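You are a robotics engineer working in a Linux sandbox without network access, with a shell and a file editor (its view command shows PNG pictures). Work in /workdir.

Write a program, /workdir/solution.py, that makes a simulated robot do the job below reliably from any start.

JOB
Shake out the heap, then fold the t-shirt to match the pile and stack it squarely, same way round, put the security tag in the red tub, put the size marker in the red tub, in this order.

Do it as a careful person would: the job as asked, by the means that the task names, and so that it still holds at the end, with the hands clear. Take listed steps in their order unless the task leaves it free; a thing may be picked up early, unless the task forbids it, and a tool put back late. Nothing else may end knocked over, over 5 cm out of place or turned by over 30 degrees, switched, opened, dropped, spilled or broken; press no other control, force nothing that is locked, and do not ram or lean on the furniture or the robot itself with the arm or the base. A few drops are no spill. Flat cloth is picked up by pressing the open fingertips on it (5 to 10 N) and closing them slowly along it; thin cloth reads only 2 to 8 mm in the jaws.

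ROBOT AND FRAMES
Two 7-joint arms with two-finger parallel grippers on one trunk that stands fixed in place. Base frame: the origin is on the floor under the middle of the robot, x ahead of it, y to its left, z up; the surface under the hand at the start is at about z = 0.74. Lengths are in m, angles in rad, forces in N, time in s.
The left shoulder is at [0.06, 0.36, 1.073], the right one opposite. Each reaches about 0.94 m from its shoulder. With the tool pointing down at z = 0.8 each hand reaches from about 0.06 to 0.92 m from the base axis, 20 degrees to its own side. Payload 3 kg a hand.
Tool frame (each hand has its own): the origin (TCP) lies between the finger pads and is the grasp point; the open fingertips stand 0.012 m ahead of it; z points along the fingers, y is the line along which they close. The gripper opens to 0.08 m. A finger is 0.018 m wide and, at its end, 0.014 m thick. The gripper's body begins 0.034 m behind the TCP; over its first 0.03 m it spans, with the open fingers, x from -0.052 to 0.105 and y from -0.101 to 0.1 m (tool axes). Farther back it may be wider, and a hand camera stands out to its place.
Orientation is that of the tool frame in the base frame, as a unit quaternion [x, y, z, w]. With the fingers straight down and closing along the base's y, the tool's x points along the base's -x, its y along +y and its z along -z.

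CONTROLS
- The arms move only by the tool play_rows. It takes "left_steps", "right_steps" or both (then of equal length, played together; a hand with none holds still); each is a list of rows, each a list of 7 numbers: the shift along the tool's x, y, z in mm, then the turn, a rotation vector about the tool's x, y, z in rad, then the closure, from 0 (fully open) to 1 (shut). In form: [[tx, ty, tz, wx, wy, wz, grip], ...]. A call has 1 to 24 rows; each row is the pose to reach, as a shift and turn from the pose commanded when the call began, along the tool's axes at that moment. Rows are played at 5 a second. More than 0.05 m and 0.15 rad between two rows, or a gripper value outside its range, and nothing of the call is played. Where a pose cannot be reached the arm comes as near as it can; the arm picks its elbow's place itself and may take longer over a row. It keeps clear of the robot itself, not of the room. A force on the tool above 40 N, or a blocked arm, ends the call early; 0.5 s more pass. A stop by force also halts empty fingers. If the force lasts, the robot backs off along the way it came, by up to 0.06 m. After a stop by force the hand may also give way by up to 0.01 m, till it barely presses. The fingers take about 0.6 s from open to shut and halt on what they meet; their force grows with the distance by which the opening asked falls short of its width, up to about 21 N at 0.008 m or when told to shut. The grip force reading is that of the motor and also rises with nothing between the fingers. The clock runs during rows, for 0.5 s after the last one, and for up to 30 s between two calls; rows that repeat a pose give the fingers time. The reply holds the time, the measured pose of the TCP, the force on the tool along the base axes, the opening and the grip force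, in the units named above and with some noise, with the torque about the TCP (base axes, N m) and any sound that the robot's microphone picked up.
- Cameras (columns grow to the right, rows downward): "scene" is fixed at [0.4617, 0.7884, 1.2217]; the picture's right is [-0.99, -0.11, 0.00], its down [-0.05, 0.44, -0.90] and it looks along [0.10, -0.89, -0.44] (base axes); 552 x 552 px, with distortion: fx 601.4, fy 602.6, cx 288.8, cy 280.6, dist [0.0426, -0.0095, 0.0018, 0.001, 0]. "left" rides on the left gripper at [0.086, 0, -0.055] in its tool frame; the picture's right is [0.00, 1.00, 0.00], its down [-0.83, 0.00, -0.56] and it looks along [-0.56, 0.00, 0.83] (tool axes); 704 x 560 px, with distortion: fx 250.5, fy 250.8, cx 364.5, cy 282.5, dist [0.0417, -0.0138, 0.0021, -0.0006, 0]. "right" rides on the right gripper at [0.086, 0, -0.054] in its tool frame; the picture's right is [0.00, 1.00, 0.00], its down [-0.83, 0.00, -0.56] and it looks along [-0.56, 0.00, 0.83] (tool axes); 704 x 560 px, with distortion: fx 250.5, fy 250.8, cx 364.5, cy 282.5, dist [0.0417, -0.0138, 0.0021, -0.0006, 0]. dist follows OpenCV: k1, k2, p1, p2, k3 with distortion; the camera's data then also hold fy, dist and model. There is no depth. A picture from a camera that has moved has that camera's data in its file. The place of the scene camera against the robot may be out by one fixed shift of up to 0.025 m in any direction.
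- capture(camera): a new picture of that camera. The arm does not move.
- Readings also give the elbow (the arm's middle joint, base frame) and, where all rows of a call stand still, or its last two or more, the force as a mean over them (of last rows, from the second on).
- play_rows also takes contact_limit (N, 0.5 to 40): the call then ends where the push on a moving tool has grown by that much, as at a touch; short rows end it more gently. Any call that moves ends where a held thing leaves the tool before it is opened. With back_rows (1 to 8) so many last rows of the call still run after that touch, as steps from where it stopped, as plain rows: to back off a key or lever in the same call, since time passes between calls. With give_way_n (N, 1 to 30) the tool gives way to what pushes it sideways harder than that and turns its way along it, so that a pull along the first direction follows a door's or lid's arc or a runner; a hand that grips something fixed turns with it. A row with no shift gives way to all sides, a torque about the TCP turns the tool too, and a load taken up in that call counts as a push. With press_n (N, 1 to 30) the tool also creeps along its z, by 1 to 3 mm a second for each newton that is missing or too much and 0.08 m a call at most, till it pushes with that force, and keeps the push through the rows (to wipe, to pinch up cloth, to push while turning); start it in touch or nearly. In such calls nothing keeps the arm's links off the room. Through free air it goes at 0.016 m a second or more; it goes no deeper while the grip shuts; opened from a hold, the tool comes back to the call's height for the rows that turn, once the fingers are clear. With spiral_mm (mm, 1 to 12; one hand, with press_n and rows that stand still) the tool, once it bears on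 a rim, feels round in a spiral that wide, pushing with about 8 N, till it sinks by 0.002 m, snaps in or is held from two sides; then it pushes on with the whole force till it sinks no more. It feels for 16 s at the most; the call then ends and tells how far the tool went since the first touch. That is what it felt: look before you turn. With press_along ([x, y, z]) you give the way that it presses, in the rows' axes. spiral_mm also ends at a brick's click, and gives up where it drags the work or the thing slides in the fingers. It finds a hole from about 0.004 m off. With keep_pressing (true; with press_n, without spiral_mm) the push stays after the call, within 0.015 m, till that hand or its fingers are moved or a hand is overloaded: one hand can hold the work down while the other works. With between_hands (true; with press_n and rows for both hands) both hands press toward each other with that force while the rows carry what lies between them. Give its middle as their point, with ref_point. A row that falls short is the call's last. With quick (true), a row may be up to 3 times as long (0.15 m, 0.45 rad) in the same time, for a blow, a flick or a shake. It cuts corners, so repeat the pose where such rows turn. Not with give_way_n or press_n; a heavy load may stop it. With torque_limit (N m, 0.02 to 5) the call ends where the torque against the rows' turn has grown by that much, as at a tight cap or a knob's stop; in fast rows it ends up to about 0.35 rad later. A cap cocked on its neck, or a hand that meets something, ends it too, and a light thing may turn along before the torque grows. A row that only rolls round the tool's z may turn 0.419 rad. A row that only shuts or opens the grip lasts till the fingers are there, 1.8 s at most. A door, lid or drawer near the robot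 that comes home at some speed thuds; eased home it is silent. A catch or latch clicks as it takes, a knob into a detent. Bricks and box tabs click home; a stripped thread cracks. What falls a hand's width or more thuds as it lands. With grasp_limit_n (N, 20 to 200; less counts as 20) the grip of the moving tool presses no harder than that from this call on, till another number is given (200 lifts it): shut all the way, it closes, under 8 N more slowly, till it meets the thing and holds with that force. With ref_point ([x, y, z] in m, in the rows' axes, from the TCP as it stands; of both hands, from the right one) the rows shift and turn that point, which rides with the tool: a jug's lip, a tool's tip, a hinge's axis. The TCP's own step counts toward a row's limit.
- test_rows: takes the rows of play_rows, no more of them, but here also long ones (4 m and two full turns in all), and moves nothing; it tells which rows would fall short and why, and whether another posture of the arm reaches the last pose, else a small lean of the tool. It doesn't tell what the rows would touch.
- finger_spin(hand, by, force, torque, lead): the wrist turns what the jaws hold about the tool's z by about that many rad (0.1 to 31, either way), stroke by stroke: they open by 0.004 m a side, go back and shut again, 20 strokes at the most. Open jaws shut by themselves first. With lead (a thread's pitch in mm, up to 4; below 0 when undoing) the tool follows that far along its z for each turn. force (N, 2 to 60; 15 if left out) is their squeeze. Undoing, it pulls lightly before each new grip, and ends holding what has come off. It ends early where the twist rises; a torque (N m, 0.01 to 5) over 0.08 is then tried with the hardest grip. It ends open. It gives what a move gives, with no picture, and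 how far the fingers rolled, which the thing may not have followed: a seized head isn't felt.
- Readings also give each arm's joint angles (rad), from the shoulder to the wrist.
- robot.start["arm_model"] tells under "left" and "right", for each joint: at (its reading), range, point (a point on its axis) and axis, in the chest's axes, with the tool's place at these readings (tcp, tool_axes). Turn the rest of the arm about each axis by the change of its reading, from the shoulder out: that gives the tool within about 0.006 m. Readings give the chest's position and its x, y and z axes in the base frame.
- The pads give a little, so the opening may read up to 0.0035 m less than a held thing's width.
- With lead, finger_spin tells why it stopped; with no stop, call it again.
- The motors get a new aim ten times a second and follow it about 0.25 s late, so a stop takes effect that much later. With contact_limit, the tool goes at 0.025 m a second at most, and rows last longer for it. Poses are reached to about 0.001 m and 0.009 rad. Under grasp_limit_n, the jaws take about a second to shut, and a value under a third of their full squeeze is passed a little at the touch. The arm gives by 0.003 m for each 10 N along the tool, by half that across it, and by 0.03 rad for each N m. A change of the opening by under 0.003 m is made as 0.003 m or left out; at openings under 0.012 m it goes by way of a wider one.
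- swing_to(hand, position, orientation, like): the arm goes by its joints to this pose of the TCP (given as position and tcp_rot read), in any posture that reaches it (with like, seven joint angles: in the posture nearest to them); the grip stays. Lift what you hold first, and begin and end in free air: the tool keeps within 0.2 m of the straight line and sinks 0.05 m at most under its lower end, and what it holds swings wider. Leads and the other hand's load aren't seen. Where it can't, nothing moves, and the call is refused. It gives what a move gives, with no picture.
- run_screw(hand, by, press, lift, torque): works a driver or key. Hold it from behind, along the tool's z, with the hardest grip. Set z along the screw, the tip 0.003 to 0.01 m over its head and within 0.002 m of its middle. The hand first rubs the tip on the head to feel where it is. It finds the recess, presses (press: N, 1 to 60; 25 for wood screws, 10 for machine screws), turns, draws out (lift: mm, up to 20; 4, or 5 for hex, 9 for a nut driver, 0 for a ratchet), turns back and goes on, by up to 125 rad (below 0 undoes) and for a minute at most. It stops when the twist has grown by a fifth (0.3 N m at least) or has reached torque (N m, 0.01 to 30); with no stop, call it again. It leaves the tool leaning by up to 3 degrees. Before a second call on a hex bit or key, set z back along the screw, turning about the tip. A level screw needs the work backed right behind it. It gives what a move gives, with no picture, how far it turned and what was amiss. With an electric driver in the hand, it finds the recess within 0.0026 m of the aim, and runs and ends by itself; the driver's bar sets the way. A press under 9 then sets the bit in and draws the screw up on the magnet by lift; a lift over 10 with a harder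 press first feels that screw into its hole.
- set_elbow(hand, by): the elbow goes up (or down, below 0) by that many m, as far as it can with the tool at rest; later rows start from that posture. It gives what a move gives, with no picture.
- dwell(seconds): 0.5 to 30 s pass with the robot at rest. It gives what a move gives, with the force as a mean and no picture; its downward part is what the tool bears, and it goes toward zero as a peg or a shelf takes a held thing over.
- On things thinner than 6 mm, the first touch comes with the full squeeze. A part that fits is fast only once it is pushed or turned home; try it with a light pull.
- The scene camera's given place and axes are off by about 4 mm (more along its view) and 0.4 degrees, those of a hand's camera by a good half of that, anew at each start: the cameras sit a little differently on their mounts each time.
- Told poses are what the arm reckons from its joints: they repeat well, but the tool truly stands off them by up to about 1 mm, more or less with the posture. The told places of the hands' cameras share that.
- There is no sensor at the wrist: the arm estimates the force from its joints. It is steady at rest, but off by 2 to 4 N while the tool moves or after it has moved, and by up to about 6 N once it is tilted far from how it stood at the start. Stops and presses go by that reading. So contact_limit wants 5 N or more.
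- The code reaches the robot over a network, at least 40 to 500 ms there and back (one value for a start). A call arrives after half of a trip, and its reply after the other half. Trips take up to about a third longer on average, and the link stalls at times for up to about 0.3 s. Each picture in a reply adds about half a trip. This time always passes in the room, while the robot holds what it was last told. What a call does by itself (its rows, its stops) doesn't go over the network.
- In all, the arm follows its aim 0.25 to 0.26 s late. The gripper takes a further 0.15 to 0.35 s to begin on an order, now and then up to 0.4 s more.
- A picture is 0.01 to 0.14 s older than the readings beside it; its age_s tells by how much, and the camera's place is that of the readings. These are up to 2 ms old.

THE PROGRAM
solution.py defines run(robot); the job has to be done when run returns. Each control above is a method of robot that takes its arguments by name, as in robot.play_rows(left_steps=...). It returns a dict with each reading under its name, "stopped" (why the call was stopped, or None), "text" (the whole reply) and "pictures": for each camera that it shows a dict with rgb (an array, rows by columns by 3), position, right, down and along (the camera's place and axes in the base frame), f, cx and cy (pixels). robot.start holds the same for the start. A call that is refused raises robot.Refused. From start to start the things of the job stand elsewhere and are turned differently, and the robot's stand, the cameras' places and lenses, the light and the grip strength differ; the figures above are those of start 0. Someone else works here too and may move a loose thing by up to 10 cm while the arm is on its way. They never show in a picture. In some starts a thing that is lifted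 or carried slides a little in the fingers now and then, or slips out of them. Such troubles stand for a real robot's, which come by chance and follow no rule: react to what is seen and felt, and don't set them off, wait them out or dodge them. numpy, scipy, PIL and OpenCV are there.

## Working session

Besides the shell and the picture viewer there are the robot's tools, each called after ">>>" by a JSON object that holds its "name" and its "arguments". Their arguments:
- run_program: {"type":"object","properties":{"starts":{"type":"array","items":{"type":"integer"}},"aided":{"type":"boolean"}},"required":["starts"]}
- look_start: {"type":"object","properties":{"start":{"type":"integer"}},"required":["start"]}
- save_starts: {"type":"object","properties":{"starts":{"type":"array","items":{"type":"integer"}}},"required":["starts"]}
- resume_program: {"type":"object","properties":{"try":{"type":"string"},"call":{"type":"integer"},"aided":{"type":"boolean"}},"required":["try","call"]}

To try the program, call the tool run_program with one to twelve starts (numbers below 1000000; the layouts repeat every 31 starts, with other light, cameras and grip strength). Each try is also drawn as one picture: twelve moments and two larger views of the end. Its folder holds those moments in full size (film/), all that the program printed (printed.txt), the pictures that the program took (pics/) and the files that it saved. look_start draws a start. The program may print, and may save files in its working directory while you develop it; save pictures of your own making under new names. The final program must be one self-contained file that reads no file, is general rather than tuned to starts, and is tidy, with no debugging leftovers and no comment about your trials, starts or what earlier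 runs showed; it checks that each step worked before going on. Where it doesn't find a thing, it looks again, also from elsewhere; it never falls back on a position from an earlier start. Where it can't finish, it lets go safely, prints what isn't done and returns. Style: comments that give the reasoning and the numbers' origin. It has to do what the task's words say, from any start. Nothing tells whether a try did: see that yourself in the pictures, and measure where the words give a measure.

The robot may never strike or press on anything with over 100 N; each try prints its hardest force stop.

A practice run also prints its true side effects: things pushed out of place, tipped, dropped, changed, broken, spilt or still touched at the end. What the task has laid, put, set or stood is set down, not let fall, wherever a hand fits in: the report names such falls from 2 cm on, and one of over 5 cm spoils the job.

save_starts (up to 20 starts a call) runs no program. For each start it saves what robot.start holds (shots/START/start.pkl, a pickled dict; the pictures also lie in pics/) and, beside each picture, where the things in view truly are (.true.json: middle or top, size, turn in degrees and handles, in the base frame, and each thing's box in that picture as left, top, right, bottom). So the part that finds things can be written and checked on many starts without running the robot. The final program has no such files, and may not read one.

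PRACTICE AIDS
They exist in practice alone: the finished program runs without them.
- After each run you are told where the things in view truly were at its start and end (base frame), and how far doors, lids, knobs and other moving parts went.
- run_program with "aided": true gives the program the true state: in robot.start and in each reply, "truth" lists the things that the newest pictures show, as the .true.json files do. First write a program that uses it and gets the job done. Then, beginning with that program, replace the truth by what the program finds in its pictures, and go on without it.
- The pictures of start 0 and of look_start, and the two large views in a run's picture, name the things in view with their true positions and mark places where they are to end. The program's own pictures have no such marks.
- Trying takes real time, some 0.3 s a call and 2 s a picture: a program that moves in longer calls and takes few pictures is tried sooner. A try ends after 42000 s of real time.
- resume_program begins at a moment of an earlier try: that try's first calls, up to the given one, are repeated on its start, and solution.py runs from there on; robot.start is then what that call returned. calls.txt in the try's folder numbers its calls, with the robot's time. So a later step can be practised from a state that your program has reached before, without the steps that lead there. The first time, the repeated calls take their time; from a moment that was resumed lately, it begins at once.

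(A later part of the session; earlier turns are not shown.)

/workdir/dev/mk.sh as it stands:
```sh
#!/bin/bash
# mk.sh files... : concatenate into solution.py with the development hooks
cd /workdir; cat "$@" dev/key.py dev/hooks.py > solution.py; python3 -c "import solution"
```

View /workdir/dev/o.png

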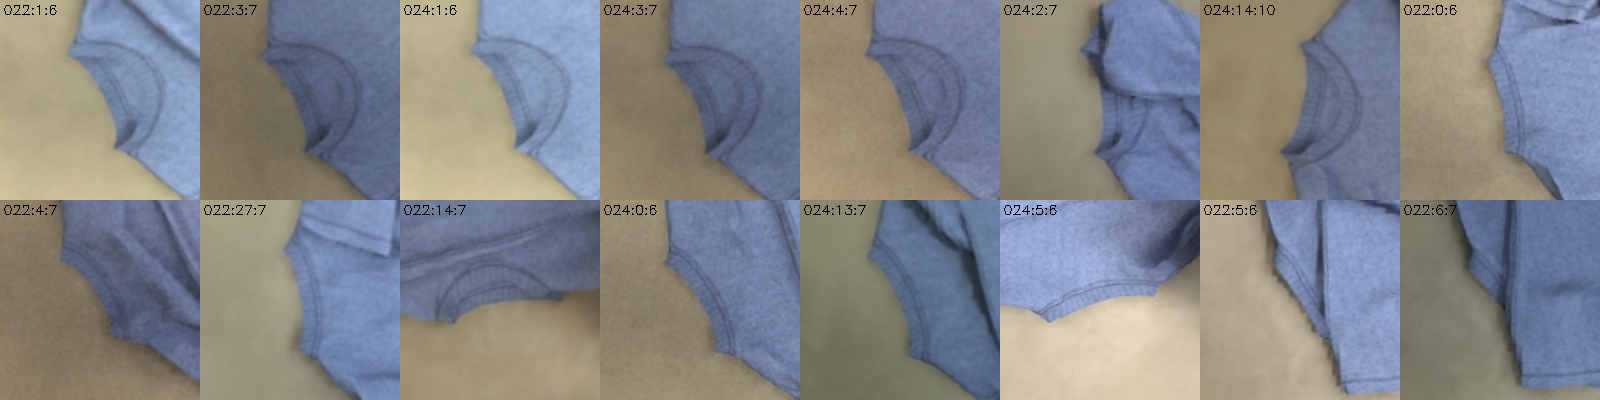

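```bash
cd /workdir && cat mk.sh && wc -l src/*.py
```

```text
#!/bin/bash
# mk.sh [extra files] : development build
cd /workdir; (cat src/a_base.py src/b_vision.py src/c_job.py; [ -f src/d_small.py ] && cat src/d_small.py; echo; echo "DRY=False; ATTEMPTS=${ATTEMPTS:-2}"; cat /dev/null "$@" src/z_dev.py) > solution.py; python3 -c "import solution"
  176 src/a_base.py
  179 src/b_vision.py
  536 src/c_job.py
   18 src/dry.py
   47 src/z_dev.py
  956 total
```

```bash
cd /workdir && cat src/a_base.py
```

```text
import numpy as np
import cv2
from scipy.spatial.transform import Rotation

TABLE_Z = 0.74
TABLE_EDGE = 0.42
PILE_TOP = TABLE_Z + 0.042
SHOULDER = {"left": np.array([0.06, 0.36, 1.073]), "right": np.array([0.06, -0.36, 1.073])}
FINGERS_DOWN = np.diag([-1.0, 1.0, -1.0])
FULL_GAP = 0.08
OPEN, SHUT = 0.0, 1.0
UP = np.array([0.0, 0.0, 1.0])


class Mishap(Exception):
    """A step did not work; the text says what was seen or felt."""


def turn(vector):
    return Rotation.from_rotvec(vector).as_matrix()


def heading(angle):
    return np.array([np.cos(angle), np.sin(angle)])


def bearing(vector):
    return np.arctan2(vector[1], vector[0])


def left_of(direction):
    return np.array([-direction[1], direction[0]])


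def wrap(angle):
    return (angle + np.pi) % (2 * np.pi) - np.pi


def length(vector):
    return np.linalg.norm(vector, axis=-1)


def unit(vector):
    return vector / length(vector)


def at(xy, z):
    return np.array([xy[0], xy[1], z])


def opening(gap):
    return 1 - gap / FULL_GAP


def tool(yaw=0.0, lean=0.0):
    return turn([0, 0, yaw]) @ turn([0, -lean, 0]) @ FINGERS_DOWN


def wrist_span(hand, position, rot):
    flange = position - 0.207 * rot[:, 2] - SHOULDER[hand]
    along = flange @ rot[:, 2]
    return np.hypot(length(flange - along * rot[:, 2]) - 0.088, along)


def reaching(hand, position, rot):
    out = unit((position - SHOULDER[hand])[:2])
    for lean in np.arange(0, 1.01, 0.05):
        leaned = turn(lean * np.array([out[1], -out[0], 0])) @ rot
        if wrist_span(hand, position, leaned) < 0.68:
            break
    return leaned


def stretched_right(position, lean=None):
    if lean is None:
        lean = np.interp(position[2], [0.76, 0.8, 1.15], [0.65, 0.7, 1.15])
    return tool(bearing(position[:2] - SHOULDER["right"][:2]) + np.pi, -lean)


def left_yaw(xy, closing, later=0.0):
    middle = bearing(xy - SHOULDER["left"][:2]) - 0.78
    choices = bearing(closing) - np.pi / 2 + np.pi * np.arange(-3, 4)
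    return min(choices, key=lambda yaw: max(abs(yaw - middle), abs(yaw + later + 0.7)))


class Arms:
    def __init__(self, robot):
        self.robot = robot
        self.state = dict(robot.start)
        self.grip = {hand: float(np.clip(opening(self.gap(hand)), 0, 1)) for hand in SHOULDER}

    def position(self, hand):
        return np.array(self.state[hand + "_position"], float)

    def rotation(self, hand):
        return Rotation.from_quat(self.state[hand + "_tcp_rot"]).as_matrix()

    def gap(self, hand):
        return self.state[hand + "_finger_gap"]

    def call(self, control, **arguments):
        try:
            reply = getattr(self.robot, control)(**arguments)
        except self.robot.Refused as refusal:
            raise Mishap(f"{control} was refused: {refusal}")
        self.state.update(reply)
        return reply

    def look(self, camera):
        return self.call("capture", camera=camera)["pictures"][camera]

    def swing(self, hand, position, rot, like):
        self.call("swing_to", hand=hand, position=list(map(float, position)),
                  orientation=list(map(float, Rotation.from_matrix(rot).as_quat())), like=like)

    def subdivided(self, poses, scale):
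        last = {hand: (self.position(hand), self.rotation(hand)) for hand in poses}
        tracks = {hand: [] for hand in poses}
        for row in zip(*poses.values()):
            spins = {h: Rotation.from_matrix(last[h][1].T @ r).as_rotvec() for h, (_, r, _) in zip(poses, row)}
            size = max(max(length(p - last[h][0]) / 0.0495, length(spins[h]) / 0.145)
                       for h, (p, _, _) in zip(poses, row))
            parts = max(1, int(np.ceil(size / scale)))
            for hand, (p, r, g) in zip(poses, row):
                p0, r0 = last[hand]
                tracks[hand] += [(p0 + (p - p0) * k / parts, r0 @ turn(spins[hand] * k / parts), g)
                                 for k in range(1, parts + 1)]
                last[hand] = (p, r)
        return tracks

    def play(self, poses, **options):
        poses = self.subdivided(poses, 3 if options.get("quick") else 1)
        for first in range(0, len(next(iter(poses.values()))), 24):
            parts = {hand: track[first:first + 24] for hand, track in poses.items()}
            steps = {}
            for hand, part in parts.items():
                p0, r0 = self.position(hand), self.rotation(hand)
                steps[hand + "_steps"] = [
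                    [*map(float, 1000 * r0.T @ (p - p0)),
                     *map(float, Rotation.from_matrix(r0.T @ r).as_rotvec()), float(g)] for p, r, g in part]
                self.grip[hand] = part[-1][2]
            stopped = self.call("play_rows", **steps, **options)["stopped"]
            if stopped and "contact_limit" in options:
                return
            if stopped:
                raise Mishap(stopped)
            for hand, part in parts.items():
                p, r, _ = part[-1]
                askew = Rotation.from_matrix(r.T @ self.rotation(hand)).magnitude()
                if "press_n" not in options and (length(p - self.position(hand)) > 0.025 or askew > 0.2):
                    raise Mishap(f"the {hand} hand fell short")

    def move(self, **routes):
        now = {hand: (self.position(hand), self.rotation(hand), self.grip[hand]) for hand in routes}
        tracks = {hand: [] for hand in routes}
        quick = False
        for leg in zip(*routes.values()):
            goals, rows = {}, 1
            for hand, stop in zip(routes, leg):
                p, r, g, pace = (list(stop) + [None] * 4)[:4]
                p0, r0, g0 = now[hand]
                p = p0 if p is None else np.asarray(p, float)
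                r = r0 if r is None else r
                pace = pace or 0.045
                quick |= pace > 0.048
                spin = Rotation.from_matrix(r0.T @ r).as_rotvec()
                goals[hand] = (p, r, g0 if g is None else g, spin)
                rows = max(rows, int(np.ceil(length(p - p0) / pace)),
                           int(np.ceil(length(spin) / max(0.13, 2.9 * pace))))
            for hand, (p, r, g, spin) in goals.items():
                p0, r0, _ = now[hand]
                tracks[hand] += [(p0 + (p - p0) * k / rows, r0 @ turn(spin * k / rows), g)
                                 for k in range(1, rows + 1)]
                now[hand] = (p, r, g)
        self.play(tracks, **({"quick": True} if quick else {}))
```

```bash
cd /workdir && cat src/b_vision.py
```

```text
def project(picture, points):
    offset = np.asarray(points, float) - picture["position"]
    depth = offset @ picture["along"]
    x = offset @ picture["right"] / np.maximum(depth, 1e-3)
    y = offset @ picture["down"] / np.maximum(depth, 1e-3)
    k1, k2, p1, p2, k3 = picture["dist"]
    r2 = np.minimum(x * x + y * y, 3.6)
    radial = 1 + k1 * r2 + k2 * r2 ** 2 + k3 * r2 ** 3
    u = picture["f"] * (x * radial + 2 * p1 * x * y + p2 * (r2 + 2 * x * x)) + picture["cx"]
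    v = picture["fy"] * (y * radial + p1 * (r2 + 2 * y * y) + 2 * p2 * x * y) + picture["cy"]
    return np.where(((depth > 0.01) & (r2 < 3.6))[..., None], np.stack([u, v], -1), -1e4)


class TopView:
    def __init__(self, picture, centre, half, z=TABLE_Z + 0.004, cell=0.002, angle=0.0):
        self.cell = cell
        self.axes = np.array([heading(angle), left_of(heading(angle))])
        steps = [np.arange(-h, h, cell) for h in half]
        self.xy = centre + np.stack(np.meshgrid(*steps, indexing="ij"), -1) @ self.axes
        points = np.concatenate([self.xy, np.full(self.xy.shape[:2] + (1,), z)], -1)
        uv = project(picture, points).astype(np.float32)
        self.rgb = cv2.remap(picture["rgb"], uv[..., 0], uv[..., 1], cv2.INTER_LINEAR).astype(np.float32)

    def channels(self):
        return np.moveaxis(cv2.GaussianBlur(self.rgb, (0, 0), 0.7), -1, 0)

    def blue(self):
        r, g, b = self.channels()
        return ((b - r) / (b + r + 20) > 0.03) & (b > 1.08 * g)

    def region(self, corners):
        cells = (corners - self.xy[0, 0]) @ self.axes.T / self.cell
        mask = np.zeros(self.xy.shape[:2], np.uint8)
        return cv2.fillConvexPoly(mask, cv2.convexHull(np.round(cells[:, ::-1]).astype(np.int32)), 1) > 0

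    def blobs(self, mask, least):
        mask = cv2.morphologyEx(mask.astype(np.uint8), cv2.MORPH_OPEN, np.ones((3, 3), np.uint8))
        count, labels, stats, _ = cv2.connectedComponentsWithStats(mask)
        order = sorted(range(1, count), key=lambda k: -stats[k, cv2.CC_STAT_AREA])
        return [labels == k for k in order if stats[k, cv2.CC_STAT_AREA] * self.cell ** 2 >= least]


class Box:
    def __init__(self, points):
        centre, size, degrees = cv2.minAreaRect(points.astype(np.float32))
        self.centre = np.array(centre)
        along = heading(np.radians(degrees) + (np.pi / 2 if size[1] > size[0] else 0))
        self.along = along if along[0] >= 0 else -along
        self.across = left_of(self.along)
        self.long, self.wide = max(size), min(size)

    def corners(self, margin=0.0):
        return np.array([self.centre + i * (self.long / 2 + margin) * self.along
                         + j * (self.wide / 2 + margin) * self.across for i in (-1, 1) for j in (-1, 1)])

    def outside(self, points):
        offset = points - self.centre
        return np.maximum(abs(offset @ self.along) - self.long / 2, abs(offset @ self.across) - self.wide / 2)


def find_pile(picture):
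    view = TopView(picture, np.array([0.62, 0.1]), (0.3, 0.45), PILE_TOP)
    best, best_fill = None, 0.85
    for blob in view.blobs(view.blue(), 0.03):
        box = Box(view.xy[blob])
        fill = blob.sum() * view.cell ** 2 / (box.long * box.wide)
        if fill > best_fill and box.long < 0.28:
            best, best_fill = box, fill
    return best


BODY = np.array([[0, 0.154], [0.253, 0.154], [0.393, 0.133], [0.43, 0.05], [0.415, 0]])
SLEEVE = np.array([[0.253, 0.154], [0.24, 0.193], [0.333, 0.24], [0.393, 0.133]])


class Cloth:
    def __init__(self, picture, pile, z=TABLE_Z + 0.004):
        self.view = view = TopView(picture, np.array([0.62, 0.45]), (0.36, 0.55), z)
        eye = np.array(picture["position"])
        rim = pile.corners(0.018)
        seen_at = [eye[:2] + (rim - eye[:2]) * (eye[2] - z) / (eye[2] - h) for h in (TABLE_Z, PILE_TOP)]
        self.on_pile = view.region(np.vstack(seen_at))
        blobs = view.blobs(view.blue() & ~self.on_pile, 0.004)
        if not blobs:
            raise Mishap("the shirt is not in view")
        self.mask = blobs[0]
        self.points = view.xy[self.mask]
        self.area = len(self.points) * view.cell ** 2
        contours = cv2.findContours(self.mask.astype(np.uint8), cv2.RETR_EXTERNAL, cv2.CHAIN_APPROX_NONE)[0]
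        columns, rows = max(contours, key=len)[:, 0].T
        disk = cv2.getStructuringElement(cv2.MORPH_ELLIPSE, (51, 51)).astype(np.float32)
        cover = cv2.filter2D(self.mask.astype(np.float32), -1, disk / disk.sum(), borderType=cv2.BORDER_CONSTANT)
        cut = cv2.dilate(self.on_pile.astype(np.uint8), np.ones((7, 7), np.uint8))[rows, columns] > 0
        self.outline = view.xy[rows, columns][~cut]
        self.cover = cover[rows, columns][~cut]

    def best(self, score):
        return self.outline[np.argmax(score)]

    def corner(self, direction, near=None):
        astray = 0 if near is None else 3 * np.maximum(length(self.outline - near) - 0.05, 0)
        return self.best(self.outline @ unit(direction) - 0.05 * self.cover - astray)

    def inward(self, point):
        return unit(self.points[length(self.points - point) < 0.05].mean(0) - point)


def find_hem(cloth, angles):
    """The two corners (right, left) of a hem that lies straight and free, or None."""
    cell = 2 * cloth.view.cell
    xy = cloth.view.xy[::2, ::2]
    covered = cloth.mask[::2, ::2].astype(np.float32)
    bare = (1 - covered) * (~cloth.on_pile[::2, ::2] & (xy[..., 0] > TABLE_EDGE + 0.005))
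    grid = np.stack(np.meshgrid(*[cell * np.arange(-50, 51)] * 2, indexing="ij"), -1)
    best = (np.inf, None, None)
    for angle in angles:
        up, side = grid @ heading(angle), abs(grid @ left_of(heading(angle)))
        inside = (up > 0.004) & (up < 0.09) & (side < 0.14)
        around = (up > -0.035) & (side < 0.185) & (up < 0.06) & ((up < -0.004) | (side > 0.162))
        cost = sum(cv2.filter2D(wrong.astype(np.float32), -1, part.astype(np.float32), borderType=cv2.BORDER_CONSTANT)
                   for wrong, part in ((bare, inside), (covered, around))) * cell ** 2
        cost[cv2.filter2D(covered, -1, inside.astype(np.float32), borderType=cv2.BORDER_CONSTANT) < 0.7 * inside.sum()] = 1
        if cost.min() < best[0]:
            best = (cost.min(), xy.reshape(-1, 2)[cost.argmin()], heading(angle))
    cost, middle, up = best
    sides = [-left_of(up), left_of(up)]
    return cost, [cloth.corner(side - up, middle + 0.15 * side) for side in sides]


class Fit:
    def __init__(self, cloth, angles):
        cell = 2 * cloth.view.cell
        xy = cloth.view.xy[::2, ::2]
        known = (~cloth.on_pile[::2, ::2] & (xy[..., 0] > TABLE_EDGE + 0.005)).astype(np.float32)
        covered = cloth.mask[::2, ::2] * known
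        bare = known - covered
        best = np.inf
        for angle in angles:
            axes = np.array([heading(angle), left_of(heading(angle))])
            body, sleeves = np.zeros((2, 171, 171), np.float32)
            for side in (1, -1):
                for shape, image in ((np.vstack([BODY, [0, 0]]), body), (SLEEVE, sleeves)):
                    cells = (shape * [1, side] - [0.215, 0]) @ axes / cell + 85
                    cv2.fillPoly(image, [np.round(16 * cells[:, ::-1]).astype(np.int32)], 1, shift=4)
            sleeves *= 1 - body
            missing = cv2.filter2D(bare, -1, body + 0.15 * sleeves, borderType=cv2.BORDER_CONSTANT)
            stray = covered.sum() - cv2.filter2D(covered, -1, body + sleeves, borderType=cv2.BORDER_CONSTANT)
            cost = (missing + stray) / body.sum()
            if cost.min() < best:
                best = cost.min()
                self.up, self.side = axes
                self.hem = xy.reshape(-1, 2)[cost.argmin()] - 0.215 * self.up
        self.misfit = best

    def point(self, up, side=0.0):
        return self.hem + up * self.up + side * self.side


def neck_seams(picture, neck, up, z=TABLE_Z + 0.006):
    view = TopView(picture, neck, (0.13, 0.1), z, 0.001, bearing(up))
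    blue = view.blue()
    light = cv2.GaussianBlur(np.log(view.rgb.sum(-1) + 30), (0, 0), 1.0)
    dark = cv2.morphologyEx(light, cv2.MORPH_BLACKHAT, np.ones((9, 1), np.uint8))
    dark *= cv2.erode(blue.astype(np.uint8), np.ones((9, 9), np.uint8))
    rows = np.arange(len(blue))[:, None]
    depth = np.where(blue, rows, 0).max(0) - rows
    offsets = np.arange(-36, 37, 4)
    front = back = 0.0
    for bend in (0.006, 0.009, 0.012, 0.015, 0.019):
        for tilt in (-0.36, -0.24, -0.12, 0, 0.12, 0.24, 0.36):
            along = [np.roll(dark, (-round(bend * d * d + tilt * d), -d), (0, 1)) for d in offsets]
            seam = np.percentile(along, 30, axis=0)[:, 45:-45]
            near = depth[:, 45:-45]
            back = max(back, seam[(near > 8) & (near < 26)].max(initial=0))
            if bend > 0.008:
                front = max(front, seam[(near > 31) & (near < 70)].max(initial=0))
    return front, back
```

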